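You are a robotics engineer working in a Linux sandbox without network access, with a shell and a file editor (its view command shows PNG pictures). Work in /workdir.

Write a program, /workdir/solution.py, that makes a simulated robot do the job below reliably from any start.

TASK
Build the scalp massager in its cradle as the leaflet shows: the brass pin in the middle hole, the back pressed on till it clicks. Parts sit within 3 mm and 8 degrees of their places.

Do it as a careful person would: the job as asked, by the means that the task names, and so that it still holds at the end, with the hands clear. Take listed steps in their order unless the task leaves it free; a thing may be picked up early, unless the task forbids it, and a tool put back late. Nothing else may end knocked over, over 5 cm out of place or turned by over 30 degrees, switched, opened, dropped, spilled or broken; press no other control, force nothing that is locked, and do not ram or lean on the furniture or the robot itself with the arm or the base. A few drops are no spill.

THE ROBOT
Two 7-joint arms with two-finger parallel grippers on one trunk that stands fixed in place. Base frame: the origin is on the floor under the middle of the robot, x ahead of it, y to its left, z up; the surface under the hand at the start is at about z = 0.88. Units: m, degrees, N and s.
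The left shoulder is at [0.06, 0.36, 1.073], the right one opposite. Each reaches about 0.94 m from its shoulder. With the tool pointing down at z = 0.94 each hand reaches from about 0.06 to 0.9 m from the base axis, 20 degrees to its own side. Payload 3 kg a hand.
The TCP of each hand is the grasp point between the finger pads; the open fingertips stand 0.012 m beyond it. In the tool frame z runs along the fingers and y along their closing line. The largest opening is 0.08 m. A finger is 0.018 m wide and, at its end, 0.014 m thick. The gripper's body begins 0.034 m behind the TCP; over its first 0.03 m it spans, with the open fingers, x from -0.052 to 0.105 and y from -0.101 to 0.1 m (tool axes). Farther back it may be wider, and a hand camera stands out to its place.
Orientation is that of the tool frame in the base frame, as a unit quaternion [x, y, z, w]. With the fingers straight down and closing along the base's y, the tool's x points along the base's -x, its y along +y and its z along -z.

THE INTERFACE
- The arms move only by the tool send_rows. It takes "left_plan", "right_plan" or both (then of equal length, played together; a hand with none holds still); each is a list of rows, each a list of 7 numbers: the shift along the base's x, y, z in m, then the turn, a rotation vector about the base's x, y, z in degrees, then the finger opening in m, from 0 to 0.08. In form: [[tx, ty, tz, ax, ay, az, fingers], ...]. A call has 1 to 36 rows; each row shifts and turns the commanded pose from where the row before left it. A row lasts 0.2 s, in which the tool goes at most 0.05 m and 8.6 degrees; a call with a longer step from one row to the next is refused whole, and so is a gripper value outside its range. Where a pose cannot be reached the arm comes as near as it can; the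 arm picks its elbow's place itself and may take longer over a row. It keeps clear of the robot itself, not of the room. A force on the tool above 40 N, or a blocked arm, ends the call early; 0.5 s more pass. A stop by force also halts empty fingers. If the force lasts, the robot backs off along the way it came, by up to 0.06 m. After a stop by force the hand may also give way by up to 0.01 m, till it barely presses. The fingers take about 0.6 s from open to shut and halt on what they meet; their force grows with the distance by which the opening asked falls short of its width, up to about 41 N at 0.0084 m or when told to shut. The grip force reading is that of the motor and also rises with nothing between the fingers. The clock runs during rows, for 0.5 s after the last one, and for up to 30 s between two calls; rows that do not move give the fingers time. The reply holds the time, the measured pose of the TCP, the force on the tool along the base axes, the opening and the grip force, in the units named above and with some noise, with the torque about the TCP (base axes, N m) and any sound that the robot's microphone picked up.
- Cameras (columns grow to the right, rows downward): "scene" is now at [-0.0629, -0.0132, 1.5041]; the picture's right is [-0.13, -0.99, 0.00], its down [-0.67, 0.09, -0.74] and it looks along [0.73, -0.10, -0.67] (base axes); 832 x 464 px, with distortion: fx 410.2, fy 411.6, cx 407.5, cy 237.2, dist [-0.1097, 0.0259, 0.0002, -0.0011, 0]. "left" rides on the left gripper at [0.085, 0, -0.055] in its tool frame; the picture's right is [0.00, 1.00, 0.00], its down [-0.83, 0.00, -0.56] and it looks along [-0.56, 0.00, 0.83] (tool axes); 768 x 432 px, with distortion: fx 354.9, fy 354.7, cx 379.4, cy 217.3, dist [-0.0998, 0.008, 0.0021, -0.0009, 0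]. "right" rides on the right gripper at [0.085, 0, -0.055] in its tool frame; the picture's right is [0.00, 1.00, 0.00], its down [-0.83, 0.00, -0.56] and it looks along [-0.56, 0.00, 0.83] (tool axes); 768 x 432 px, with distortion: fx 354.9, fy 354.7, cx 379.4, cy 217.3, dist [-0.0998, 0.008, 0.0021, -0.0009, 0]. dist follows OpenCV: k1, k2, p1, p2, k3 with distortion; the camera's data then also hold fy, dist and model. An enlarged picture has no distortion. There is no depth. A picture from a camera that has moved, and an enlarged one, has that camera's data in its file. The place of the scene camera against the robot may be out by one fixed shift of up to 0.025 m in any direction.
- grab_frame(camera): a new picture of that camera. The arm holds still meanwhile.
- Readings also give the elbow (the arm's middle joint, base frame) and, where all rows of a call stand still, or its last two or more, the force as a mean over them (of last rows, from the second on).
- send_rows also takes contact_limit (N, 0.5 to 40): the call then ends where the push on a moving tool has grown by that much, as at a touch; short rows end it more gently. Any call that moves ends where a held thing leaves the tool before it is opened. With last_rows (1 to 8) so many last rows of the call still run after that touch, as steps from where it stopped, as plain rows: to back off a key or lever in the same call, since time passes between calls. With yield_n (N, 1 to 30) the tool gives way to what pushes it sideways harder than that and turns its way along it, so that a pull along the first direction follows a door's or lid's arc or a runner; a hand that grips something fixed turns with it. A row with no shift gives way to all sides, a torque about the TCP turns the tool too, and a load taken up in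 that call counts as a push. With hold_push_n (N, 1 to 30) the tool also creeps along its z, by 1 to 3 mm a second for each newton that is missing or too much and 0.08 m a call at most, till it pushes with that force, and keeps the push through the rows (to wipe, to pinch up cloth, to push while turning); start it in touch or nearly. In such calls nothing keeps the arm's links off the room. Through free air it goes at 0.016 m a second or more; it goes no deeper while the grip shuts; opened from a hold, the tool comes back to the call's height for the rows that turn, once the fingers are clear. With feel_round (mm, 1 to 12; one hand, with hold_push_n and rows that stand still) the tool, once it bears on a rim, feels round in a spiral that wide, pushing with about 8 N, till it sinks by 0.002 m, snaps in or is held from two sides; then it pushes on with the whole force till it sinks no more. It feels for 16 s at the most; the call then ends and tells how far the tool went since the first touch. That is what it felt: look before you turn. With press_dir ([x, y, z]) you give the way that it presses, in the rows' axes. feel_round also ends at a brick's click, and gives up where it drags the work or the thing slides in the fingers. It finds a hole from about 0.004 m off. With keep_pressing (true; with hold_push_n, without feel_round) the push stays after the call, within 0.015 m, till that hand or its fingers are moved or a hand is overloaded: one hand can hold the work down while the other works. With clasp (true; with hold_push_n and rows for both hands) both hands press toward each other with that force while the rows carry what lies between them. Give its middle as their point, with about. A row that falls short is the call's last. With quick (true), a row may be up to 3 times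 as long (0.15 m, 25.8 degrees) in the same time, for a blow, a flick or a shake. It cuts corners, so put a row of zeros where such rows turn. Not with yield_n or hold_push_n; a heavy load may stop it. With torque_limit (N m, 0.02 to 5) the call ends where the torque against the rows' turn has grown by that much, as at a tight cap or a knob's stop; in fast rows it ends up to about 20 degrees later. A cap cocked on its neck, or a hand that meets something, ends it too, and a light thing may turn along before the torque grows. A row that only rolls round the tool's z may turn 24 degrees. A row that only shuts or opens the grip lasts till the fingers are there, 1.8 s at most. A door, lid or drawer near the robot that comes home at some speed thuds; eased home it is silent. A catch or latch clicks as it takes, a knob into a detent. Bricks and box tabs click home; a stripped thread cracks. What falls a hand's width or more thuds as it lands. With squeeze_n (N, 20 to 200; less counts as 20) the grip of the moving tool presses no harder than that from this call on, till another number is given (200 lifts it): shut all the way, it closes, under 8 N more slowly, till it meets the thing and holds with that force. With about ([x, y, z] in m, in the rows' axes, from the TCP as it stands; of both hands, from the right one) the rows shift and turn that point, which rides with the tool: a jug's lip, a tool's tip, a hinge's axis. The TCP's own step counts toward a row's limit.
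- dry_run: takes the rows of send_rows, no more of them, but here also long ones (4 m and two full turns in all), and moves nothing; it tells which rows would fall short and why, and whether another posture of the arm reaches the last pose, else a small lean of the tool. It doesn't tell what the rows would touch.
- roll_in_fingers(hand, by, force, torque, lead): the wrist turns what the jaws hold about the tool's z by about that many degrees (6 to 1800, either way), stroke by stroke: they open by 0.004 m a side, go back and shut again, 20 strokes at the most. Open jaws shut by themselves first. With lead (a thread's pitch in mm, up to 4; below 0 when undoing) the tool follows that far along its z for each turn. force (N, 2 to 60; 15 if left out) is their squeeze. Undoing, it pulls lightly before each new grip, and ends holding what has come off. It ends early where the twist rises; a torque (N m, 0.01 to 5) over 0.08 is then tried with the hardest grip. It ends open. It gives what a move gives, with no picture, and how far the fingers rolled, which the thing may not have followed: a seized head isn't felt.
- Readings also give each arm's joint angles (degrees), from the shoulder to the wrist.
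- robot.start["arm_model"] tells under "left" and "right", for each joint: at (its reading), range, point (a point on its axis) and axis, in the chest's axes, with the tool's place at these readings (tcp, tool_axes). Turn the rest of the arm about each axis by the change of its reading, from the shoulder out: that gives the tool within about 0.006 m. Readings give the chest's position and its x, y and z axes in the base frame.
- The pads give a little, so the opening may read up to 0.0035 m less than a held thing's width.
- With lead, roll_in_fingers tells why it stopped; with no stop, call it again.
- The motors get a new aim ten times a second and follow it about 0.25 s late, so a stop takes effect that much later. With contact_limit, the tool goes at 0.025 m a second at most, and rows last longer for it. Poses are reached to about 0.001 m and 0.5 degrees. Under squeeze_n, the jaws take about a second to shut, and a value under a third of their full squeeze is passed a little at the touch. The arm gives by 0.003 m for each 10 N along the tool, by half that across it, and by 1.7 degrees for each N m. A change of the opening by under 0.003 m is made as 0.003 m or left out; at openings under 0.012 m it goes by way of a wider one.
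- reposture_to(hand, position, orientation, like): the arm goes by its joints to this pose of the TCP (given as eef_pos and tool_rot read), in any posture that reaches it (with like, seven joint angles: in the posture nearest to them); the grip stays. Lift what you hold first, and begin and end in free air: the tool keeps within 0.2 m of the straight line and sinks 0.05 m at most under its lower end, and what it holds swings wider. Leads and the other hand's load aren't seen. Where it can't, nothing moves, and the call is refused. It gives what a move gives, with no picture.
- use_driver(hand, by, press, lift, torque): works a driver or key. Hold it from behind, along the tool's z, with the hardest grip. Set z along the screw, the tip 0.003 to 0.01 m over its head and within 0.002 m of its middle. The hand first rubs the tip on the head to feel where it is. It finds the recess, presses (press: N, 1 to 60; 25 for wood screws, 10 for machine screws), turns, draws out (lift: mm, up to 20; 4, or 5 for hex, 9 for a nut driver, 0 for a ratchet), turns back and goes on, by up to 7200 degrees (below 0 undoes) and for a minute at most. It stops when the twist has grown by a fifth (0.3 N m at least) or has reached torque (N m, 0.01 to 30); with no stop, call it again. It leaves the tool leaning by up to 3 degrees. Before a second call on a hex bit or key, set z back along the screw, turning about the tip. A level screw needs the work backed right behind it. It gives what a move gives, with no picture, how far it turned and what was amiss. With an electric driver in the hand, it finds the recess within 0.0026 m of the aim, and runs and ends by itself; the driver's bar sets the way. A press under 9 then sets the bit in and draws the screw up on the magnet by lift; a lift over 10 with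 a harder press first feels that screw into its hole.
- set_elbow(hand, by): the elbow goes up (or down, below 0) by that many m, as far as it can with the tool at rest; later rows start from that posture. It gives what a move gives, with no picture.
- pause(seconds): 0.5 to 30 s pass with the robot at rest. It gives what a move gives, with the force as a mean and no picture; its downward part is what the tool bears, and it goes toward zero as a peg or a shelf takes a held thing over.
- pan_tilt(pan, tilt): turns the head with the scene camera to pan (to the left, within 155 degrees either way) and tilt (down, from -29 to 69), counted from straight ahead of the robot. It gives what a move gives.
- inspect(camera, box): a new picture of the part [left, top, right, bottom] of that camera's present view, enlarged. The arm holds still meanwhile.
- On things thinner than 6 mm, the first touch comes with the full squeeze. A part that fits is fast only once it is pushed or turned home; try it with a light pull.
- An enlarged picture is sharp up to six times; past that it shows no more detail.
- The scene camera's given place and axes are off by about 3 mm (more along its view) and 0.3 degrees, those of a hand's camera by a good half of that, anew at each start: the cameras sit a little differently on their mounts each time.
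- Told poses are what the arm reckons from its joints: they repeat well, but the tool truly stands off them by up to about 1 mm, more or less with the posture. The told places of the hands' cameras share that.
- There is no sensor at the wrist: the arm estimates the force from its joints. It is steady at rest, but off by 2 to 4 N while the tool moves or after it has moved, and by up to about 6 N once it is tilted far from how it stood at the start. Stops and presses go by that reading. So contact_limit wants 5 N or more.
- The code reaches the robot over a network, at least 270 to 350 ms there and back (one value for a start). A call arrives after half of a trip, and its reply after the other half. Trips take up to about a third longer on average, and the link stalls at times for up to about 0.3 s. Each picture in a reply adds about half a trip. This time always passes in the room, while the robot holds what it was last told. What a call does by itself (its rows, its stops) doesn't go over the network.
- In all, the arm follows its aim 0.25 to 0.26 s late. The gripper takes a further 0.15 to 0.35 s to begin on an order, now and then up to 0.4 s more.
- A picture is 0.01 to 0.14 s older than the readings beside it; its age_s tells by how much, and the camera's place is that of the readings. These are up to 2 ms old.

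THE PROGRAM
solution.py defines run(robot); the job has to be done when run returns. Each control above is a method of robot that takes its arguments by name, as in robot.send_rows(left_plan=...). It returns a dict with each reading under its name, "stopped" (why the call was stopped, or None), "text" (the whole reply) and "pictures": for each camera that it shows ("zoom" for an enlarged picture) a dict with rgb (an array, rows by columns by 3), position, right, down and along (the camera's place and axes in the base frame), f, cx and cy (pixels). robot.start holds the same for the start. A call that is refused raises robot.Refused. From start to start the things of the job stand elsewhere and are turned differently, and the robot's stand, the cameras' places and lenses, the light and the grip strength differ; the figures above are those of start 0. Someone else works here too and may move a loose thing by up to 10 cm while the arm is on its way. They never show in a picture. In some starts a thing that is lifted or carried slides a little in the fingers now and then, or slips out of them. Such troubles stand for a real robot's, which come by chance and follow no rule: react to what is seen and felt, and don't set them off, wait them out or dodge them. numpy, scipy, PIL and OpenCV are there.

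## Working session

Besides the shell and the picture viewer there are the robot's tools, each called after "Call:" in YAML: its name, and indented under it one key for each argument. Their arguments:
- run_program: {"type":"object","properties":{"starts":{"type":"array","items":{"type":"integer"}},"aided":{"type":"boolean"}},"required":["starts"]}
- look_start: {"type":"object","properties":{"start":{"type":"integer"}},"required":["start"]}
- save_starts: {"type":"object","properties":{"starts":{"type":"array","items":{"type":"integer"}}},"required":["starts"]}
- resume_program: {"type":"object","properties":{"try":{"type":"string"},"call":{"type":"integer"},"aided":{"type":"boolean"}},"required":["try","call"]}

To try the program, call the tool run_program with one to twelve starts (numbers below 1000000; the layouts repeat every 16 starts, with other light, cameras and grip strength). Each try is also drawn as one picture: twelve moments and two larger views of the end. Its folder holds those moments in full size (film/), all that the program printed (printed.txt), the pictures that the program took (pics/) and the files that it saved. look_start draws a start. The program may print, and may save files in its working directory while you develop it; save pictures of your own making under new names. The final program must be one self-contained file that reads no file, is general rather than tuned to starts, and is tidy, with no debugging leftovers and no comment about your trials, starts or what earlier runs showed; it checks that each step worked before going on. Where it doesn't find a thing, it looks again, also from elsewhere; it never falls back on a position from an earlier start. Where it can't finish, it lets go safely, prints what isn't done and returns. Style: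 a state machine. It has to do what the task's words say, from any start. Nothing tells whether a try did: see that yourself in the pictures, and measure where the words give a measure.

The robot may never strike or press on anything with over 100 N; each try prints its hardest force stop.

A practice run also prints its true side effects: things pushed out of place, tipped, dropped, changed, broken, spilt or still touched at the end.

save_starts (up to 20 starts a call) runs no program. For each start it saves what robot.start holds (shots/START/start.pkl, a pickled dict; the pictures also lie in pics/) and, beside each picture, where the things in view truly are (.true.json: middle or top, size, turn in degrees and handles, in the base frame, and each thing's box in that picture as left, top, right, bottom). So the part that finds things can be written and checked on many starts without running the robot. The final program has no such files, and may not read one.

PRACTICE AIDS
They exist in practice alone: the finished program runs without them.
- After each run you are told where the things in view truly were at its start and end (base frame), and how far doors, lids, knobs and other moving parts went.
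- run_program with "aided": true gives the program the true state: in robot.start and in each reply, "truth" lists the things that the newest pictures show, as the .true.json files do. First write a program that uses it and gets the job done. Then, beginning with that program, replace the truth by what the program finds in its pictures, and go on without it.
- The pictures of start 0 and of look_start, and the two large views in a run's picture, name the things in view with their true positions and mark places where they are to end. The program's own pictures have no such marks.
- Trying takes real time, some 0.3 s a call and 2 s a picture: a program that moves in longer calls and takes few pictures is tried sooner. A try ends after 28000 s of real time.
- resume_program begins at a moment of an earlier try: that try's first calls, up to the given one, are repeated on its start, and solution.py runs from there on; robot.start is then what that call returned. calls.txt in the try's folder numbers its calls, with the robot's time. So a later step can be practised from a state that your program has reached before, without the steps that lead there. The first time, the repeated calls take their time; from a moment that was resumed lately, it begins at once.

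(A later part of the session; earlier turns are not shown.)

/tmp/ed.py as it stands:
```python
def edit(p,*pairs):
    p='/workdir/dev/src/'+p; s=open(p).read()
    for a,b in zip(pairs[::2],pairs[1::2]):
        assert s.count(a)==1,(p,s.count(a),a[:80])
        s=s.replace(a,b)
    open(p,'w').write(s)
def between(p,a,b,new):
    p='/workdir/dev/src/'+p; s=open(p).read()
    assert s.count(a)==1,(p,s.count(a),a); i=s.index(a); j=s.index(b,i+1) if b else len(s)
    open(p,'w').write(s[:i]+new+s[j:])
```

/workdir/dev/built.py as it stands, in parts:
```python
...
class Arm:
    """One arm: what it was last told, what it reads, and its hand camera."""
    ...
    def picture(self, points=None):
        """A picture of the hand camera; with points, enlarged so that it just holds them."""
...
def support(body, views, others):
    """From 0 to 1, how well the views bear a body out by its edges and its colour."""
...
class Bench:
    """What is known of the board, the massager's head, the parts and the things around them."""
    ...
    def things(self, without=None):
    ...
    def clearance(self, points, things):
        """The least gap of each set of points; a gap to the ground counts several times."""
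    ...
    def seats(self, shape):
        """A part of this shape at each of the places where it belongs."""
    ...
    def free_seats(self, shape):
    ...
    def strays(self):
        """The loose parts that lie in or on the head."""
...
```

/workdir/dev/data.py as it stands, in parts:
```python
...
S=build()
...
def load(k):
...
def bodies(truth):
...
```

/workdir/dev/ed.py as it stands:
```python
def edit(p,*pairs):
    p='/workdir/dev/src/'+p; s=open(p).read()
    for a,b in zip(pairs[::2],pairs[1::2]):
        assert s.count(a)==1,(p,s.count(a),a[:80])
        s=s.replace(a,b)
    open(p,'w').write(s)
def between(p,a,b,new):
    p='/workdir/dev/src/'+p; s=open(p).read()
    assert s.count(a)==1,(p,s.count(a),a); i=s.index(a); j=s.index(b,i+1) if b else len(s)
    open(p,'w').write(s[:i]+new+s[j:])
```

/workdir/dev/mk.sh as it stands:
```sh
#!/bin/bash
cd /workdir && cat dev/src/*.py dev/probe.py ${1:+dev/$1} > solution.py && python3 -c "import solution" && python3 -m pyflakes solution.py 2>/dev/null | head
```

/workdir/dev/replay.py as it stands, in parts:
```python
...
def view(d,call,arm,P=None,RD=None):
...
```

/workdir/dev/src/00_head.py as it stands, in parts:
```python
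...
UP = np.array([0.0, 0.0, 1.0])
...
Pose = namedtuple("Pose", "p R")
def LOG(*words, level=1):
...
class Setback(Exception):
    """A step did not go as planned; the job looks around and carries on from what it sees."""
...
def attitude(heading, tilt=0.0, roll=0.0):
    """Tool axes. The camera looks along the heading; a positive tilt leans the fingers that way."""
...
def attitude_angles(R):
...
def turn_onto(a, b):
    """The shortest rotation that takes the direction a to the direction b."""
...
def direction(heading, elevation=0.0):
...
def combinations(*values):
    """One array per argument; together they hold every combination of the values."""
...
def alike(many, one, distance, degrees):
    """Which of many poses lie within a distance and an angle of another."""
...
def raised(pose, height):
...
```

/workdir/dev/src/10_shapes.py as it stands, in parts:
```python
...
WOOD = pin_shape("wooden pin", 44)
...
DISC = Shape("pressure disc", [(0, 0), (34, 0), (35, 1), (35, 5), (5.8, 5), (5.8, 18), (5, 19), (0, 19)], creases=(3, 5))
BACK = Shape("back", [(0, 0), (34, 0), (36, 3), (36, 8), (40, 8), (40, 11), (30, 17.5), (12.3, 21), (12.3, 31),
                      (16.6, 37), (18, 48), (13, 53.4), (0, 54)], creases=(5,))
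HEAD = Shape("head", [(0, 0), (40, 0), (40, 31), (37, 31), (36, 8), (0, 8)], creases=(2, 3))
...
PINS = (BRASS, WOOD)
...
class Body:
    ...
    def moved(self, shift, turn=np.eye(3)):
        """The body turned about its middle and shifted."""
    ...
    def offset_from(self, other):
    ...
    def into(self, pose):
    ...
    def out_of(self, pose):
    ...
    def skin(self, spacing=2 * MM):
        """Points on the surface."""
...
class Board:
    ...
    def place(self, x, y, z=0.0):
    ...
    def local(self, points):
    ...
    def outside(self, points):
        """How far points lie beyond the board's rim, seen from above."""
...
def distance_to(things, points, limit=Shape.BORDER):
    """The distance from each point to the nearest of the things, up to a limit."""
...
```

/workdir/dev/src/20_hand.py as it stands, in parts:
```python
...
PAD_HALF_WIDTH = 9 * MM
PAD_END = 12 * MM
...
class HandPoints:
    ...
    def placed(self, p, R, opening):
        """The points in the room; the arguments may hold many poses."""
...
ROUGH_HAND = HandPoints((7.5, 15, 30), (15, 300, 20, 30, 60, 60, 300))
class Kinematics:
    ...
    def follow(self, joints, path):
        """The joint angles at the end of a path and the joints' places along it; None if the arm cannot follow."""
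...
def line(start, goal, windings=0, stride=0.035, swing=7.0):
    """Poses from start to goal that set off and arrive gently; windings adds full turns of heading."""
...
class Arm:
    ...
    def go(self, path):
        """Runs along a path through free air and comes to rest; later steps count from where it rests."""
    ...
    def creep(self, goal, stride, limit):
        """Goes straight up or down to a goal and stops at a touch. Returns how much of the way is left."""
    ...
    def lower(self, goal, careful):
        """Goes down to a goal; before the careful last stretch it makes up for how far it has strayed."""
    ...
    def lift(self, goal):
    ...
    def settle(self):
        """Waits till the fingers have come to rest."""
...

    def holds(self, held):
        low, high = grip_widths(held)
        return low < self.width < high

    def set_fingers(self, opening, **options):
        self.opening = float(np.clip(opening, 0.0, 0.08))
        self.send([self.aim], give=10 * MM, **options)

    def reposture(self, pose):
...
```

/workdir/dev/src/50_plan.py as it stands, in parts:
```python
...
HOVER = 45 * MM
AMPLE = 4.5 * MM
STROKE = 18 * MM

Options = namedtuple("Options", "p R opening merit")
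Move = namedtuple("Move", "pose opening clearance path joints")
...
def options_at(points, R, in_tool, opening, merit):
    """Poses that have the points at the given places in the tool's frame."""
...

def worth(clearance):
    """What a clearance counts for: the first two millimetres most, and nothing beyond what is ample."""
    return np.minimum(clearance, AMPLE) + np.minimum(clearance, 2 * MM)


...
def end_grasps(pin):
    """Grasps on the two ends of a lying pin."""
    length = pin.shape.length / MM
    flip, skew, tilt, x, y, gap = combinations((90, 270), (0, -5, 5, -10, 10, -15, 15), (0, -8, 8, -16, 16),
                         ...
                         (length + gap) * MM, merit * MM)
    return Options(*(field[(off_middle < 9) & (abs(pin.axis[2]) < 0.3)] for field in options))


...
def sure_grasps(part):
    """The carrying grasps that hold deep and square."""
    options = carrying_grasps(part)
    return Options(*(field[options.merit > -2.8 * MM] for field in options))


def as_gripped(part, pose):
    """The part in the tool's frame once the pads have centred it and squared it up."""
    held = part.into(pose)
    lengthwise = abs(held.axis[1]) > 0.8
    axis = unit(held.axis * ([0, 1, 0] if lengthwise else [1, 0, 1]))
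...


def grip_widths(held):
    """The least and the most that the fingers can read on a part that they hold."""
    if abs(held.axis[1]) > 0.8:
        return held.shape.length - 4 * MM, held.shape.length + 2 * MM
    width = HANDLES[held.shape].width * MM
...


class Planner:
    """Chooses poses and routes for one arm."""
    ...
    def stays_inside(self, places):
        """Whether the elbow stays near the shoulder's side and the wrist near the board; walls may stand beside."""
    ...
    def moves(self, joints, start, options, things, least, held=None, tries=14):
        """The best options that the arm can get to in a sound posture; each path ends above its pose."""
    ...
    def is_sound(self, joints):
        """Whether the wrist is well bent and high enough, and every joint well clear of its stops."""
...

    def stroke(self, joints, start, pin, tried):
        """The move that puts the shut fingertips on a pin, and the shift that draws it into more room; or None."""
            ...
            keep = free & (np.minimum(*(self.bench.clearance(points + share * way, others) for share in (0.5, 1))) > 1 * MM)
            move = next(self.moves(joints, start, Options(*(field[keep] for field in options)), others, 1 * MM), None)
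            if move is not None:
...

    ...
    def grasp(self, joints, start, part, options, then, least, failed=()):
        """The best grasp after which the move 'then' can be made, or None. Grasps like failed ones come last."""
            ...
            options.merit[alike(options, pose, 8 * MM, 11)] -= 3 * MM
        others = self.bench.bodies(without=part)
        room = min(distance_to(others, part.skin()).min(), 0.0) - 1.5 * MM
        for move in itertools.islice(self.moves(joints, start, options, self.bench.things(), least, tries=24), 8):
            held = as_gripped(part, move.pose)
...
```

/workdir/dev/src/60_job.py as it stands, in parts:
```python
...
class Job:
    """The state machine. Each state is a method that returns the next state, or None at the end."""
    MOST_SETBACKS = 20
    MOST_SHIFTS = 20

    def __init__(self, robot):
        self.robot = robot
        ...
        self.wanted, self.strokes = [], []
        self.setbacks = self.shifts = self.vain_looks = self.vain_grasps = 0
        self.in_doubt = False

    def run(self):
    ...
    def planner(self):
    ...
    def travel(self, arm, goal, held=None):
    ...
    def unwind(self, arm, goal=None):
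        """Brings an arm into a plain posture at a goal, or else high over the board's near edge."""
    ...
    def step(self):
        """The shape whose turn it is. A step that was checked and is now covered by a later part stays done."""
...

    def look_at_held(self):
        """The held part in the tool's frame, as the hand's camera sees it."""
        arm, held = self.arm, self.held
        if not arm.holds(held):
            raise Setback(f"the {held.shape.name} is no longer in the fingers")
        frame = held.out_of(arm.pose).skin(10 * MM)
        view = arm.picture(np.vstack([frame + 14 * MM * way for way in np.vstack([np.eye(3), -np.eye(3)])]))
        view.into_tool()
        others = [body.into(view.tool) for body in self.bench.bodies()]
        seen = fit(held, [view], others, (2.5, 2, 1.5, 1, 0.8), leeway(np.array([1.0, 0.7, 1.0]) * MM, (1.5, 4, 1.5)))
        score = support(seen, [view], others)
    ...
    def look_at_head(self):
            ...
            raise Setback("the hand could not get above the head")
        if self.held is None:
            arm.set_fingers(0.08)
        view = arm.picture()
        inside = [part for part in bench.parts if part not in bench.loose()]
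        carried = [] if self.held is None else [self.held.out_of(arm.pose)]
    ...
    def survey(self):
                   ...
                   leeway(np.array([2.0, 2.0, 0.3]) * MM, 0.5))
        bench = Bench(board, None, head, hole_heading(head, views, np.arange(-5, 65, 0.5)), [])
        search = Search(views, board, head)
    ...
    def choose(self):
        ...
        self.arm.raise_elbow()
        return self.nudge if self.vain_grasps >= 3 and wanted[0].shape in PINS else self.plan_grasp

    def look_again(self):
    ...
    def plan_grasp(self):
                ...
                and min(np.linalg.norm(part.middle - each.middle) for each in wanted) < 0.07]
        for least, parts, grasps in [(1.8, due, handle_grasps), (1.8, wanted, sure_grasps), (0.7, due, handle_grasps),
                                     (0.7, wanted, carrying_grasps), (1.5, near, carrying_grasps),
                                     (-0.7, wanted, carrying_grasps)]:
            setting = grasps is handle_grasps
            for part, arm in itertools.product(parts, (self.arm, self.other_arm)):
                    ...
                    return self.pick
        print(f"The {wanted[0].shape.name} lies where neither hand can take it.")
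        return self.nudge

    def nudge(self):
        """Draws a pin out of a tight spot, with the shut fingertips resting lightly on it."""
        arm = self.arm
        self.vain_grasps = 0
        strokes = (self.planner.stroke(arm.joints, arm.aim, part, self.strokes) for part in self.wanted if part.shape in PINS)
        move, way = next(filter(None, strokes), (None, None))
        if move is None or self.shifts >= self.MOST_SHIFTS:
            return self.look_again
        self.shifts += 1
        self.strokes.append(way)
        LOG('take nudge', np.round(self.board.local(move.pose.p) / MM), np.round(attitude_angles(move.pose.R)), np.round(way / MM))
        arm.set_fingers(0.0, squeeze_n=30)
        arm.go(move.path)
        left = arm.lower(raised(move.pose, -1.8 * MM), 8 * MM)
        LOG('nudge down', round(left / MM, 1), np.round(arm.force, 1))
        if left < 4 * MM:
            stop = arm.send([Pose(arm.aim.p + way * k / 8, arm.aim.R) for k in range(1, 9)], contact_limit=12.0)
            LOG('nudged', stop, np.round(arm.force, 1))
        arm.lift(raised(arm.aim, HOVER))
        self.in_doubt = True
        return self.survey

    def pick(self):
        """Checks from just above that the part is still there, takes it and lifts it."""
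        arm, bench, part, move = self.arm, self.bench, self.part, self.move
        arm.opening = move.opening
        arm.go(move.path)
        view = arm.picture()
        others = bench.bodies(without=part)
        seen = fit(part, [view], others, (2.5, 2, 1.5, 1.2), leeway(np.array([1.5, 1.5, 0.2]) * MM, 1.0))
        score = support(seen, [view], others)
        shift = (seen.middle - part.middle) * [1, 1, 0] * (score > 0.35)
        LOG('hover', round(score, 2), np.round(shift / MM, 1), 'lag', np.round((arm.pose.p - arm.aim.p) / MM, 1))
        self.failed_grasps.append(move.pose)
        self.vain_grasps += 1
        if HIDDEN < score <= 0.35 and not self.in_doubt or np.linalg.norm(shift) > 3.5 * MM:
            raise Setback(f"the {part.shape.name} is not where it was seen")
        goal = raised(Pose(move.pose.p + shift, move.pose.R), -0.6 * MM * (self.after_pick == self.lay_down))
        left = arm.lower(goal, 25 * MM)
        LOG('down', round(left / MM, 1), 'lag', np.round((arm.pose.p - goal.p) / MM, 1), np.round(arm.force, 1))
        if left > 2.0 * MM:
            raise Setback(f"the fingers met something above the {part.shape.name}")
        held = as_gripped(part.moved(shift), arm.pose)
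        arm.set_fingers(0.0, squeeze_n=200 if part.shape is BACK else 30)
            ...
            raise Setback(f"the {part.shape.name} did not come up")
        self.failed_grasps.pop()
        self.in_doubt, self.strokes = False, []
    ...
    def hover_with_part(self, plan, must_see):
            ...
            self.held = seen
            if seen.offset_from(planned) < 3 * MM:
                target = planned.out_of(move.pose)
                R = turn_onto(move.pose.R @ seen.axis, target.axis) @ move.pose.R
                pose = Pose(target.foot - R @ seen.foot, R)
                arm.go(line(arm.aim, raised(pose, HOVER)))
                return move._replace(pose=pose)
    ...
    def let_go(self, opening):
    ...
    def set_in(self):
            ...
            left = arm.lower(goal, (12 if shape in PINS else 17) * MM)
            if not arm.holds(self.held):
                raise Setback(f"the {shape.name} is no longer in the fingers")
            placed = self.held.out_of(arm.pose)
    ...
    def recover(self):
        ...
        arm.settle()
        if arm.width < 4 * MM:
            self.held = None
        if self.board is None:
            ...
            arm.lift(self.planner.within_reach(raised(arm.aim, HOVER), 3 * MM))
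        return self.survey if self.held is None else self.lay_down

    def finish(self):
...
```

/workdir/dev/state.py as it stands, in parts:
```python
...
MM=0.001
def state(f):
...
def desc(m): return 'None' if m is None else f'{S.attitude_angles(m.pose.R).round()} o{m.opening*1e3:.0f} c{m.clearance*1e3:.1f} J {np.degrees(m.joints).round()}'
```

```bash
cd /workdir; cp -r dev/src dev/src_018; python3 - <<'E'
import sys; sys.path.insert(0,'dev')
from ed import *
edit('20_hand.py',
'''    def holds(self, held):
        low, high = grip_widths(held)
        return low < self.width < high
''','''    def holds(self, held):
        low, high = grip_widths(held)
        return low < self.width < high

    @property
    def is_empty(self):
        return self.width < 2.5 * MM
''')
edit('50_plan.py',
'''STROKE = 18 * MM
''','''STROKE = 18 * MM
SAFE_TIP = 70
''',
'''def as_gripped(part, pose):
    """The part in the tool's frame once the pads have centred it and squared it up."""
    held = part.into(pose)
''','''def wall_grasps(head):
    """Grasps on the head's wall, leaning so far that the hand can tip the head over from there."""
    heading, side, tilt, depth = combinations(np.arange(0, 360, 10), (-1, 1), (-53, -47), (11, 14, 17))
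    R = attitude(heading, tilt)
    corner = (PAD_END - 4 * MM) * np.abs(R[:, 2, 2]) + PAD_HALF_WIDTH * np.abs(R[:, 2, 0])
    points = head.top + (HEAD.radius - 2.5 * MM) * side[:, None] * R[:, :, 1] + np.outer(corner - depth * MM, UP)
    return options_at(points, R, (0.0, 0.0, 4 * MM), 16 * MM, (0.3 * depth - 0.1 * tilt) * MM)


def shutting_freely(options, part, others):
    """Those grasps in which the fingertips meet nothing else on their way in to the part."""
    width = np.where(np.abs(options.R[:, :, 1] @ part.axis) > 0.8, part.shape.length, 11 * MM)[:, None]
    x, share, side = combinations((-8 * MM, 0.0, 8 * MM), np.linspace(0, 1, 6), (-0.5, 0.5))
    y = side * (width + share * (options.opening[:, None] - width))
    tips = np.stack(np.broadcast_arrays(x, y, PAD_END), -1) @ np.swapaxes(options.R, 1, 2) + options.p[:, None]
    return only(options, distance_to(others, tips, 0.0).min(1) > -0.5 * MM)


def aligned(pose, planned, seen):
    """The pose that puts a part that is held as seen where it would be if it were held as planned."""
    target = planned.out_of(pose)
    R = turn_onto(pose.R @ seen.axis, target.axis) @ pose.R
    return Pose(target.foot - R @ seen.foot, R)


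def as_gripped(part, pose):
    """The part in the tool's frame once the pads have centred it and squared it up."""
    held = part.into(pose)
''',
'''def worth(clearance):''','''def only(options, keep):
    return Options(*(field[keep] for field in options))


def worth(clearance):''',
'''    return Options(*(field[(off_middle < 9) & (abs(pin.axis[2]) < 0.3)] for field in options))''',
'''    return only(options, (off_middle < 9) & (abs(pin.axis[2]) < 0.3))''',
'''    return Options(*(field[options.merit > -2.8 * MM] for field in options))''',
'''    return only(options, options.merit > -2.8 * MM)''',
'''Options(*(field[keep] for field in options)), others, 1 * MM), None)''','''only(options, keep), others, 1 * MM), None)''',
'''    if abs(held.axis[1]) > 0.8:
        return held.shape.length - 4''','''    if held.shape is HEAD:
        return 3 * MM, 8 * MM
    if abs(held.axis[1]) > 0.8:
        return held.shape.length - 4''',
'''        others = self.bench.bodies(without=part)
        room = min(''','''        others = self.bench.bodies(without=part)
        options = shutting_freely(options, part, others)
        room = min(''',
'''    def stroke(self, joints, start, pin, tried):''','''    def emptying(self, joints, start, angle):
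        """The move that takes the head by its wall, and the path from above it that tips it over; or None."""
        grasps = self.moves(joints, start, wall_grasps(self.bench.head), self.bench.things(), 1 * MM, tries=24)
        for move in itertools.islice(grasps, 8):
            path = self.tipping(move.joints, move.pose, angle)
            if path is not None:
                return move, path
        return None

    def tipping(self, joints, grasp, angle):
        """A path that carries the head low over a roomy bit of the board and there tips it by an angle; or None."""
        bench, held = self.bench, self.bench.head.into(grasp)
        points = np.vstack([ROUGH_HAND.placed(np.zeros(3), np.eye(3), 6 * MM), held.skin(6 * MM),
                            [seat.into(grasp).foot for seat in bench.seats(WOOD)]])
        x, y, heading = combinations(np.arange(-130, 61, 20) * MM, np.arange(-160, 61, 20) * MM, np.arange(0, 360, 22.5))
        turns = [attitude(heading, attitude_angles(grasp.R)[1] + each) for each in (SAFE_TIP, angle)]
        lowest = min((points @ R[0].T)[:, 2].min() for R in turns)
        p = bench.board.place(x, y, 14 * MM - lowest) - (turns[1] @ held.top) * [1, 1, 0]
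        gap = np.min([bench.clearance(points @ np.swapaxes(R, 1, 2) + p[:, None], bench.things()) for R in turns], 0)
        room = np.min([np.linalg.norm((bench.board.place(x, y) - body.middle)[:, :2], axis=1) - body.shape.radius
                       for body in bench.bodies()] + [-2 * bench.board.outside(bench.board.place(x, y))], 0)
        options = only(Options(p, turns[0], np.full(len(p), 6 * MM), 0.1 * room), gap > 8 * MM)
        for move in self.moves(joints, raised(grasp, HOVER), options, bench.things(), 4 * MM, held, tries=24):
            tip = line(move.pose, Pose(move.pose.p, attitude(*attitude_angles(move.pose.R) + [0, angle - SAFE_TIP, 0])), swing=3)
            followed = self.kinematics.follow(move.joints, tip)
            if followed and self.is_sound(followed[0]) and self.stays_inside(followed[1]):
                return move.path + line(move.path[-1], move.pose) + tip
        return None

    def stroke(self, joints, start, pin, tried):''')
edit('60_job.py',
'''    MOST_SHIFTS = 20
''','''    MOST_SHIFTS = 20
    TIP_ANGLES = (103, 112, 120, 120)
''',
'''self.vain_looks = self.vain_grasps = 0
        self.in_doubt = False
''','''self.vain_looks = self.vain_grasps = self.tips = 0
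        self.in_doubt = False
''',
'''        if not arm.holds(held):
            raise Setback(f"the {held.shape.name} is no longer in the fingers")
        frame''','''        if arm.is_empty:
            raise Setback(f"the {held.shape.name} is no longer in the fingers")
        frame''',
'''            if not arm.holds(self.held):
                raise Setback(f"the {shape.name} is no longer''','''            if arm.is_empty:
                raise Setback(f"the {shape.name} is no longer''',
'''        return self.nudge if self.vain_grasps >= 3 and wanted[0].shape in PINS else self.plan_grasp
''','''        return self.last_resort() if self.vain_grasps >= 3 and wanted[0].shape in PINS else self.plan_grasp
''',
'''        for least, parts, grasps in [(1.8, due, handle_grasps), (1.8, wanted, sure_grasps), (0.7, due, handle_grasps),
                                     (0.7, wanted, carrying_grasps), (1.5, near, carrying_grasps),
                                     (-0.7, wanted, carrying_grasps)]:
''','''        roomy = [(1.8, due, handle_grasps), (1.8, wanted, sure_grasps), (0.7, due, handle_grasps)]
        tight = [(0.7, wanted, carrying_grasps), (1.5, near, carrying_grasps), (-0.7, wanted, carrying_grasps)]
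        for least, parts, grasps in roomy if self.last_resort() == self.tip_out else roomy + tight:
''',
'''        print(f"The {wanted[0].shape.name} lies where neither hand can take it.")
        return self.nudge
''','''        print(f"The {wanted[0].shape.name} lies where neither hand can take it.")
        return self.last_resort()

    def tip_out(self):
        """Takes the head by its wall and tips it over, low above the board, so that stray pins roll out."""
        arm, head = self.arm, self.bench.head
        self.vain_grasps = 0
        found = self.tips < len(self.TIP_ANGLES) and self.planner.emptying(arm.joints, arm.aim, self.TIP_ANGLES[self.tips])
        if not found:
            return self.look_again
        move, path = found
        LOG('take head', np.round(attitude_angles(move.pose.R)), round(move.clearance / MM, 1), np.round(self.board.local(move.pose.p) / MM),
            np.round(attitude_angles(path[-1].R)), np.round(self.board.local(path[-1].p) / MM))
        arm.opening = move.opening
        arm.go(move.path)
        self.move = move._replace(pose=self.grip(head, move.pose, move.opening))
        self.held = self.look_at_held() or self.held
        self.part = self.held.out_of(self.move.pose)
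        self.lift_held(move.pose, move.opening)
        self.tips += 1
        arm.go(path)
        arm.settle()
        arm.go(path[::-1])
        return self.put_head_back

    def put_head_back(self):
        """Sets the head into its cradle as it stood there."""
        arm, pose = self.arm, self.move.pose
        if not self.travel(arm, raised(pose, HOVER), self.held):
            self.unwind(arm)
            raise Setback("the hand could not get above the cradle")
        self.held = self.look_at_held() or self.held
        pose = aligned(pose, self.part.into(pose), self.held)
        arm.go(line(arm.aim, raised(pose, HOVER)))
        left = arm.lower(pose, 15 * MM)
        LOG('head back', round(left / MM, 1), np.round((pose.p - self.move.pose.p) / MM, 1), np.round(arm.force, 1))
        if left > 3 * MM:
            raise Setback("the head did not go into its cradle")
        self.let_go(self.move.opening)
        return self.survey
''',
'''    def look_at_held(self):''','''    def last_resort(self):
        """The state that frees a wanted part that cannot be taken where it lies."""
        return self.tip_out if any(part.shape in PINS for part in self.bench.strays()) else self.nudge

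    def grip(self, part, goal, opening):
        """Goes down to a part and shuts the fingers on it. Gives the pose at which it holds it."""
        arm = self.arm
        left = arm.lower(goal, 25 * MM)
        LOG('down', round(left / MM, 1), 'lag', np.round((arm.pose.p - goal.p) / MM, 1), np.round(arm.force, 1))
        if left > 2.0 * MM:
            raise Setback(f"the fingers met something above the {part.shape.name}")
        before = arm.pose
        held = part.into(before) if part.shape is HEAD else as_gripped(part, before)
        arm.set_fingers(0.0, squeeze_n=200 if part.shape in (HEAD, BACK) else 30)
        LOG('width', arm.width, np.round((arm.pose.p - before.p) / MM, 1))
        if not arm.holds(held) or not alike(arm.pose, before, 2.8 * MM, 3.0):
            arm.set_fingers(opening)
            raise Setback(f"the fingers did not close on the {part.shape.name}")
        self.held = held
        return arm.pose

    def lift_held(self, start, opening):
        """Lifts the held part clear. What sticks, or turns out to be something else, is put back."""
        arm, held = self.arm, self.held
        if arm.lift(raised(start, HOVER)) > 0 or not arm.holds(held):
            if not arm.is_empty:
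                arm.creep(start, 2 * MM, limit=6.0)
                self.let_go(opening)
            raise Setback(f"the {held.shape.name} did not come up")

    def look_at_held(self):''',
'''            if seen.offset_from(planned) < 3 * MM:
                target = planned.out_of(move.pose)
                R = turn_onto(move.pose.R @ seen.axis, target.axis) @ move.pose.R
                pose = Pose(target.foot - R @ seen.foot, R)
''','''            if seen.offset_from(planned) < 3 * MM:
                pose = aligned(move.pose, planned, seen)
''',
'''        if arm.width < 4 * MM:
            self.held = None''','''        if arm.is_empty:
            self.held = None''',
'''        return self.survey if self.held is None else self.lay_down
''','''        if self.held is None:
            return self.survey
        return self.put_head_back if self.held.shape is HEAD else self.lay_down
''',
'''        bench = Bench(board, None, head,''','''        LOG('head support', round(support(head, views, board.landmarks), 2), np.round(board.local(head.foot) / MM, 1), np.round(head.axis, 3))
        bench = Bench(board, None, head,''')
between('60_job.py','''        left = arm.lower(goal, 25 * MM)
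        LOG('down', round(left / MM, 1), 'lag', np.round((arm.pose.p - goal.p) / MM, 1), np.round(arm.force, 1))
        if left > 2.0 * MM:
            raise Setback(f"the fingers met something above the {part.shape.name}")
        held = as_gripped(part.moved''','''        self.failed_grasps.pop()''','''        self.grip(part.moved(shift), goal, move.opening)
        bench.parts.remove(part)
        self.lift_held(goal, move.opening)
''')
E
dev/mk.sh; cat dev/data.py | head -20; cat > dev/t13.py <<'E'
from state import *
import sys
for f in sys.argv[1:]:
    b,arms=state(f); a=arms[pickle.load(open(f,'rb'))['side']]
    for angle in (103,120):
        t=time.time(); r=S.Planner(a,b).emptying(a.joints,a.aim,angle)
        if r is None: print(f,angle,None,round(time.time()-t)); continue
        m,path=r
        print(f[5:],a.side,angle,desc(m),(b.board.local(m.pose.p)/MM).round(),'->',S.attitude_angles(path[-1].R).round(),(b.board.local(path[-1].p)/MM).round(),len(path),'%.0fs'%(time.time()-t))
E
cd dev; ls ../runs/018_start{0,12,13,14}/*.pkl | tr '\n' ' '; python3 t13.py ../runs/018_start2/state062.pkl ../runs/018_start12/state061.pkl ../runs/018_start13/state118.pkl ../runs/018_start14/state236.pkl ../runs/018_start0/state134.pkl ../runs/018_start0/state241.pkl
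```

```text
import sys, pickle, glob, types, importlib, json
import numpy as np, cv2
def build():
    src=''.join(open(f).read() for f in sorted(glob.glob('/workdir/dev/src/*.py')))
    open('/workdir/dev/built.py','w').write(src)
    sys.path.insert(0,'/workdir/dev'); return importlib.import_module('built')
S=build()
class FakeArm:
    def __init__(s,side,start=None): s.side=side; s.camera_error=np.zeros((2,3)); s.board_colour=np.zeros(3,np.float32); s.readings={}
    pose=S.Arm.pose; width=S.Arm.width
def load(k):
    f=sorted(glob.glob(f'/workdir/runs/01[01]_start{k}/views.pkl'))[-1]
    start,out,truth=pickle.load(open(f,'rb'))
    arms={s:FakeArm(s) for s in ('left','right')}; V={'left':[],'right':[],'scene':[]}
    for pic,side,rd in out:
        if side=='scene': V['scene'].append(S.View(pic)); continue
        if pic.get('dist') is None: continue
        arms[side].readings=rd; V[side].append(S.View(pic,arms[side]))
    return start,V,truth,arms
SH={'wooden pin':'WOOD','brass pin':'BRASS','pressure disc':'DISC','massager back':'BACK','massager head':'HEAD'}
../runs/018_start0/state014.pkl ../runs/018_start0/state044.pkl ../runs/018_start0/state069.pkl ../runs/018_start0/state087.pkl ../runs/018_start0/state104.pkl ../runs/018_start0/state134.pkl ../runs/018_start0/state154.pkl ../runs/018_start0/state183.pkl ../runs/018_start0/state211.pkl ../runs/018_start0/state241.pkl ../runs/018_start0/state261.pkl ../runs/018_start0/state288.pkl ../runs/018_start0/state316.pkl ../runs/018_start0/state339.pkl ../runs/018_start0/state368.pkl ../runs/018_start0/state396.pkl ../runs/018_start0/state424.pkl ../runs/018_start0/state452.pkl ../runs/018_start0/state476.pkl ../runs/018_start0/state504.pkl ../runs/018_start0/state535.pkl ../runs/018_start0/state563.pkl ../runs/018_start0/state590.pkl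 ../runs/018_start0/state618.pkl ../runs/018_start0/state646.pkl ../runs/018_start0/state676.pkl ../runs/018_start12/state013.pkl ../runs/018_start12/state030.pkl ../runs/018_start12/state061.pkl ../runs/018_start13/state015.pkl ../runs/018_start13/state045.pkl ../runs/018_start13/state069.pkl ../runs/018_start13/state087.pkl ../runs/018_start13/state118.pkl ../runs/018_start13/state146.pkl ../runs/018_start13/state175.pkl ../runs/018_start13/state204.pkl ../runs/018_start13/state232.pkl ../runs/018_start13/state260.pkl ../runs/018_start14/state014.pkl ../runs/018_start14/state045.pkl ../runs/018_start14/state069.pkl ../runs/018_start14/state087.pkl ../runs/018_start14/state117.pkl ../runs/018_start14/state134.pkl ../runs/018_start14/state151.pkl ../runs/018_start14/state179.pkl ../runs/018_start14/state204.pkl ../runs/018_start14/state236.pkl ns/018_start2/state062.pkl left 103 [ 90. -53.   0.] o16 c4.7 J [ 7. 45. 11. 78. 55. 57. 72.] [38.  3. 60.] -> [-0. 50.  0.] [ -88. -177.   64.] 50 1s
ns/018_start2/state062.pkl left 120 [ 90. -53.   0.] o16 c4.7 J [ 7. 45. 11. 78. 55. 57. 72.] [38.  3. 60.] -> [-112.   67.    0.] [-125. -126.   89.] 68 1s
ns/018_start12/state061.pkl left 103 [ 50. -53.   0.] o16 c4.5 J [11. 43.  3. 78. 44. 89. 50.] [-27.  27.  60.] -> [-45.  50.   0.] [ -62. -115.   64.] 50 1s
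ns/018_start12/state061.pkl left 120 [ 50. -53.   0.] o16 c4.5 J [11. 43.  3. 78. 44. 89. 50.] [-27.  27.  60.] -> [-135.   67.    0.] [ -64. -167.   89.] 66 1s
ns/018_start13/state118.pkl left 103 [ 50. -53.   0.] o16 c4.7 J [14. 49. 10. 69. 42. 85. 59.] [-27.  27.  60.] -> [-0. 50.  0.] [ -88. -123.   64.] 46 1s
ns/018_start13/state118.pkl left 120 [ 50. -53.   0.] o16 c4.7 J [14. 49. 10. 69. 42. 85. 59.] [-27.  27.  60.] -> [-67.  67.   0.] [ -55. -146.   89.] 57 1s
ns/018_start14/state236.pkl left 103 [ 60. -53.   0.] o16 c4.6 J [ 21.  37. -10.  88.  56.  84.  50.] [-31.  21.  60.] -> [180.  50.   0.] [-112.  -77.   64.] 69 1s
ns/018_start14/state236.pkl left 120 [ 60. -53.   0.] o16 c4.6 J [ 21.  37. -10.  88.  56.  84.  50.] [-31.  21.  60.] -> [-90.  67.   0.] [-73. -41.  89.] 61 1s
ns/018_start0/state134.pkl left 103 [ 60. -53.   0.] o16 c4.5 J [20. 43.  2. 79. 53. 77. 59.] [-31.  22.  60.] -> [-0. 50.  0.] [ -88. -123.   64.] 47 1s
ns/018_start0/state134.pkl left 120 [ 60. -53.   0.] o16 c4.5 J [20. 43.  2. 79. 53. 77. 59.] [-31.  22.  60.] -> [-67.  67.   0.] [ -55. -146.   89.] 58 1s
ns/018_start0/state241.pkl left 103 [ 60. -53.   0.] o16 c4.5 J [27. 43. -7. 79. 59. 80. 58.] [-31.  22.  60.] -> [-0. 50.  0.] [ -88. -123.   64.] 47 1s
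ns/018_start0/state241.pkl left 120 [ 60. -53.   0.] o16 c4.5 J [27. 43. -7. 79. 59. 80. 58.] [-31.  22.  60.] -> [-67.  67.   0.] [ -55. -146.   89.] 58 1s
```

```bash
cd /workdir; python3 - <<'E'
import sys; sys.path.insert(0,'dev')
from ed import *
edit('60_job.py','''        others = [body.into(view.tool) for body in self.bench.bodies()]
''','''        others = [body.into(view.tool) for body in self.bench.bodies(self.bench.head if held.shape is HEAD else None)]
''')
E
cat > dev/hook_drop.py <<'E'


_rng=np.random.default_rng()
_left={'n':2}
def _drop(job,low):
    arm=job.arm; _left['n']-=1
    off=direction(_rng.uniform(0,360))*_rng.uniform(5,24)*MM
    skin=job.held.out_of(arm.aim).skin(); mid=job.held.out_of(arm.aim).middle
    below=min(skin[:,2].min(),ROUGH_HAND.placed(*arm.aim,0.03)[:,2].min())
    shift=job.bench.head.top+off-np.append(mid[:2],below)+low*UP
    job.travel(arm,Pose(arm.aim.p+shift,arm.aim.R),job.held)
    LOG('NOTE drop',np.round(off/MM),round(job.held.out_of(arm.aim).axis[2],1),'seated',6-len(job.bench.free_seats(WOOD)))
    arm.set_fingers(arm.width+0.015)
    job.held=None
    raise Setback('test drop')
_set_in,_lay=Job.set_in,Job.lay_down
def set_in(self):
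    if self.held.shape is WOOD and _left['n']>0 and _rng.random()<0.4: _drop(self,_rng.uniform(8,30)*MM)
    return _set_in(self)
Job.set_in=set_in
_choose=Job.choose
def choose(self):
    if (self.step() is DISC or _left['n']==0) and not self.bench.strays(): print('test over'); return None
    return _choose(self)
Job.choose=choose
_settle=Arm.settle
def _look_settle(self):
    _settle(self)
    if 3*MM<self.width<8*MM: self.picture(); LOG('NOTE picture',self.width)
Arm.settle=_look_settle
E
dev/mk.sh hook_drop.py
```

```text
(no output)
```

Call:
run_program:
  starts: [2,12,14,0]
  aided: true

```text
start 2: the program ran to its end; ended at 466 s after 169 calls; force stops 0; side effects: none; picture: runs/019_start2/film.png
truly, at the start (base frame, m): brass pin middle [0.705, 0.155, 0.911], turned -90.0 degrees; wooden pin middle [0.672, 0.229, 0.897], turned 175.0 degrees; wooden pin middle [0.645, 0.155, 0.914], turned -90.0 degrees; wooden pin middle [0.705, 0.21, 0.914], turned -90.0 degrees; wooden pin middle [0.765, 0.21, 0.914], turned -90.0 degrees; wooden pin middle [0.765, 0.155, 0.914], turned -90.0 degrees; wooden pin middle [0.825, 0.21, 0.914], turned -90.0 degrees; pressure disc middle [0.819, 0.054, 0.901], turned -32.0 degrees; massager back middle [0.795, -0.095, 0.919], turned -90.0 degrees; kitchen scale tare button middle [0.556, 0.307, 0.899], slid to -0.0 (shut 0.0, open 0.002); kitchen scale middle [0.64, 0.365, 0.889], turned -88.0 degrees; saucepan middle [0.703, -0.271, 0.922], turned -175.0 degrees; massager head middle [0.735, 0.045, 0.939], turned -90.0 degrees; plastic jar middle [0.805, 0.538, 1.188], turned -90.0 degrees; massager parts board middle [0.735, 0.045, 0.906], turned -90.0 degrees
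truly, at the end (base frame, m): brass pin middle [0.734, 0.045, 0.923], turned -40.0 degrees; wooden pin middle [0.672, 0.229, 0.898], turned 175.0 degrees; wooden pin middle [0.713, 0.057, 0.92], turned -104.0 degrees; wooden pin middle [0.705, 0.21, 0.914], turned -90.0 degrees; wooden pin middle [0.759, -0.066, 0.898], turned -21.0 degrees; wooden pin middle [0.734, 0.069, 0.92], turned -134.0 degrees; wooden pin middle [0.825, 0.21, 0.914], turned -90.0 degrees; pressure disc middle [0.819, 0.054, 0.901], turned -32.0 degrees; massager back middle [0.795, -0.095, 0.919], turned -90.0 degrees; massager head middle [0.734, 0.045, 0.939], turned -89.0 degrees; massager parts board middle [0.735, 0.045, 0.906], turned -90.0 degrees; kitchen scale tare button middle [0.556, 0.307, 0.899], slid to -0.0 (shut 0.0, open 0.002); kitchen scale middle [0.64, 0.365, 0.889], turned -88.0 degrees; massager leaflet middle [1.027, 0.08, 1.013], turned -91.0 degrees; saucepan middle [0.703, -0.271, 0.922], turned -175.0 degrees; plastic jar middle [0.805, 0.538, 1.188], turned -90.0 degrees
truly, parts that move: kitchen scale tare button slides from 0 (shut) to 2 (open) mm: -0 at the start, -0 to -0 on the way, -0 at the end; top drawer unit drawer slides from 0 (shut) to 475 (open) mm: 0 at the start, 0 to 0 on the way, 0 at the end
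Setback: test drop
Setback: test drop
The wooden pin lies where neither hand can take it.
test over

start 12: the program ran to its end; ended at 695 s after 255 calls; force stops 0; side effects: none; picture: runs/019_start12/film.png
truly, at the start (base frame, m): brass pin middle [0.655, 0.155, 0.911], turned -90.0 degrees; wooden pin middle [0.555, 0.203, 0.897], turned -18.0 degrees; wooden pin middle [0.595, 0.155, 0.914], turned -90.0 degrees; wooden pin middle [0.655, 0.21, 0.914], turned -90.0 degrees; wooden pin middle [0.715, 0.21, 0.914], turned -90.0 degrees; wooden pin middle [0.715, 0.155, 0.914], turned -90.0 degrees; wooden pin middle [0.775, 0.21, 0.914], turned -90.0 degrees; pressure disc middle [0.583, 0.089, 0.901], turned -158.0 degrees; massager back middle [0.745, -0.095, 0.919], turned -90.0 degrees; kitchen scale tare button middle [0.506, 0.307, 0.899], slid to -0.0 (shut 0.0, open 0.002); kitchen scale middle [0.59, 0.365, 0.889], turned -88.0 degrees; saucepan middle [0.653, -0.271, 0.922], turned -175.0 degrees; massager head middle [0.685, 0.045, 0.939], turned -90.0 degrees
truly, at the end (base frame, m): brass pin middle [0.685, 0.044, 0.923], turned -99.0 degrees; wooden pin middle [0.707, 0.035, 0.92], turned 65.0 degrees; wooden pin middle [0.704, 0.06, 0.92], turned -95.0 degrees; wooden pin middle [0.663, 0.054, 0.92], turned -91.0 degrees; wooden pin middle [0.682, 0.068, 0.92], turned -88.0 degrees; wooden pin middle [0.689, 0.021, 0.92], turned 113.0 degrees; wooden pin middle [0.666, 0.03, 0.92], turned -90.0 degrees; pressure disc middle [0.583, 0.089, 0.901], turned -158.0 degrees; massager back middle [0.745, -0.095, 0.919], turned -90.0 degrees; massager head middle [0.685, 0.044, 0.939], turned -82.0 degrees;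 massager parts board middle [0.685, 0.045, 0.906], turned -90.0 degrees; kitchen scale tare button middle [0.506, 0.307, 0.899], slid to -0.0 (shut 0.0, open 0.002); kitchen scale middle [0.59, 0.365, 0.889], turned -88.0 degrees; steel bowl middle [0.625, -0.515, 0.906], turned -90.0 degrees; saucepan middle [0.653, -0.271, 0.922], turned -175.0 degrees
truly, parts that move: kitchen scale tare button slides from 0 (shut) to 2 (open) mm: -0 at the start, -0 to -0 on the way, -0 at the end; top drawer unit drawer slides from 0 (shut) to 475 (open) mm: 0 at the start, 0 to 0 on the way, 0 at the end
Setback: test drop
The wooden pin lies where neither hand can take it.
The wooden pin lies where neither hand can take it.
test over

start 14: the program ran to its end; ended at 546 s after 183 calls; force stops 0; side effects: none; picture: runs/019_start14/film.png
truly, at the start (base frame, m): brass pin middle [0.655, 0.155, 0.911], turned -90.0 degrees; wooden pin middle [0.639, 0.247, 0.896], turned 157.0 degrees; wooden pin middle [0.595, 0.155, 0.914], turned -90.0 degrees; wooden pin middle [0.655, 0.21, 0.914], turned -90.0 degrees; wooden pin middle [0.715, 0.21, 0.914], turned -90.0 degrees; wooden pin middle [0.692, 0.133, 0.897], turned -172.0 degrees; wooden pin middle [0.775, 0.21, 0.914], turned -90.0 degrees; pressure disc middle [0.577, -0.093, 0.901], turned 167.0 degrees; massager back middle [0.745, -0.095, 0.919], turned -90.0 degrees; kitchen scale tare button middle [0.506, 0.307, 0.899], slid to -0.0 (shut 0.0, open 0.002); jar lid middle [0.755, 0.538, 1.252], turned -90.0 degrees; plastic jar middle [0.755, 0.538, 1.188], turned -90.0 degrees; kitchen scale middle [0.59, 0.365, 0.889], turned -88.0 degrees; massager head middle [0.685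, 0.045, 0.939], turned -90.0 degrees; saucepan middle [0.653, -0.271, 0.922], turned -175.0 degrees
truly, at the end (base frame, m): brass pin middle [0.552, 0.078, 0.898], turned -174.0 degrees; wooden pin middle [0.639, 0.247, 0.896], turned 157.0 degrees; wooden pin middle [0.607, 0.056, 0.898], turned 103.0 degrees; wooden pin middle [0.655, 0.21, 0.914], turned -90.0 degrees; wooden pin middle [0.576, 0.044, 0.898], turned -167.0 degrees; wooden pin middle [0.692, 0.133, 0.898], turned -172.0 degrees; wooden pin middle [0.775, 0.21, 0.914], turned -90.0 degrees; pressure disc middle [0.577, -0.093, 0.901], turned 167.0 degrees; massager back middle [0.745, -0.095, 0.919], turned -90.0 degrees; massager head middle [0.686, 0.045, 0.939], turned -90.0 degrees; massager parts board middle [0.685, 0.045, 0.906], turned -90.0 degrees; kitchen scale tare button middle [0.506, 0.307, 0.899], slid to -0.0 (shut 0.0, open 0.002); kitchen scale middle [0.59, 0.365, 0.889], turned -88.0 degrees; massager leaflet middle [0.959, 0.041, 1.013], turned -93.0 degrees; saucepan middle [0.653, -0.271, 0.922], turned -175.0 degrees; steel bowl middle [0.625, -0.515, 0.906], turned -90.0 degrees
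truly, parts that move: kitchen scale tare button slides from 0 (shut) to 2 (open) mm: -0 at the start, -0 to -0 on the way, -0 at the end
Setback: test drop
The wooden pin lies where neither hand can take it.
Setback: test drop
The wooden pin lies where neither hand can take it.
Setback: the head did not go into its cradle
test over

start 0: the program ran to its end; ended at 505 s after 171 calls; force stops 0; side effects: none; picture: runs/019_start0/film.png
truly, at the start (base frame, m): brass pin middle [0.655, 0.055, 0.911], turned -90.0 degrees; wooden pin middle [0.595, 0.11, 0.914], turned -90.0 degrees; wooden pin middle [0.595, 0.055, 0.914], turned -90.0 degrees; wooden pin middle [0.655, 0.11, 0.914], turned -90.0 degrees; wooden pin middle [0.715, 0.11, 0.914], turned -90.0 degrees; wooden pin middle [0.7, 0.079, 0.897], turned -65.0 degrees; wooden pin middle [0.775, 0.11, 0.914], turned -90.0 degrees; pressure disc middle [0.525, -0.086, 0.899], turned 38.0 degrees; massager back middle [0.745, -0.195, 0.919], turned -90.0 degrees; plastic jar middle [0.755, 0.438, 1.188], turned -90.0 degrees; massager head middle [0.685, -0.055, 0.939], turned -90.0 degrees; saucepan middle [0.653, -0.371, 0.922], turned -175.0 degrees; kitchen scale tare button middle [0.506, 0.207, 0.899], slid to -0.0 (shut 0.0, open 0.002); kitchen scale middle [0.59, 0.265, 0.889], turned -88.0 degrees; massager parts board middle [0.685, -0.055, 0.906], turned -90.0 degrees; massager leaflet middle [0.962, -0.152, 1.013], turned -94.0 degrees
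truly, at the end (base frame, m): brass pin middle [0.685, -0.056, 0.923], turned -104.0 degrees; wooden pin middle [0.595, 0.11, 0.914], turned -90.0 degrees; wooden pin middle [0.579, -0.146, 0.898], turned 165.0 degrees; wooden pin middle [0.655, 0.11, 0.914], turned -90.0 degrees; wooden pin middle [0.715, 0.11, 0.914], turned -90.0 degrees; wooden pin middle [0.7, 0.079, 0.898], turned -65.0 degrees; wooden pin middle [0.775, 0.11, 0.914], turned -90.0 degrees; pressure disc middle [0.525, -0.086, 0.899], turned 38.0 degrees; massager back middle [0.745, -0.195, 0.919], turned -90.0 degrees; massager head middle [0.685, -0.055, 0.939], turned -89.0 degrees; massager parts board middle [0.685, -0.055, 0.906], turned -90.0 degrees; kitchen scale tare button middle [0.506, 0.207, 0.899], slid to -0.0 (shut 0.0, open 0.002); kitchen scale middle [0.59, 0.265, 0.889], turned -88.0 degrees; massager leaflet middle [0.962, -0.152, 1.013], turned -94.0 degrees; saucepan middle [0.653, -0.371, 0.922], turned -175.0 degrees; plastic jar middle [0.755, 0.438, 1.188], turned -90.0 degrees
truly, parts that move: kitchen scale tare button slides from 0 (shut) to 2 (open) mm: -0 at the start, -0 to -0 on the way, -0 at the end; top drawer unit drawer slides from 0 (shut) to 475 (open) mm: 0 at the start, 0 to 0 on the way, 0 at the end
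Setback: test drop
Setback: test drop
The wooden pin lies where neither hand can take it.
The wooden pin lies where neither hand can take it.
test over
```

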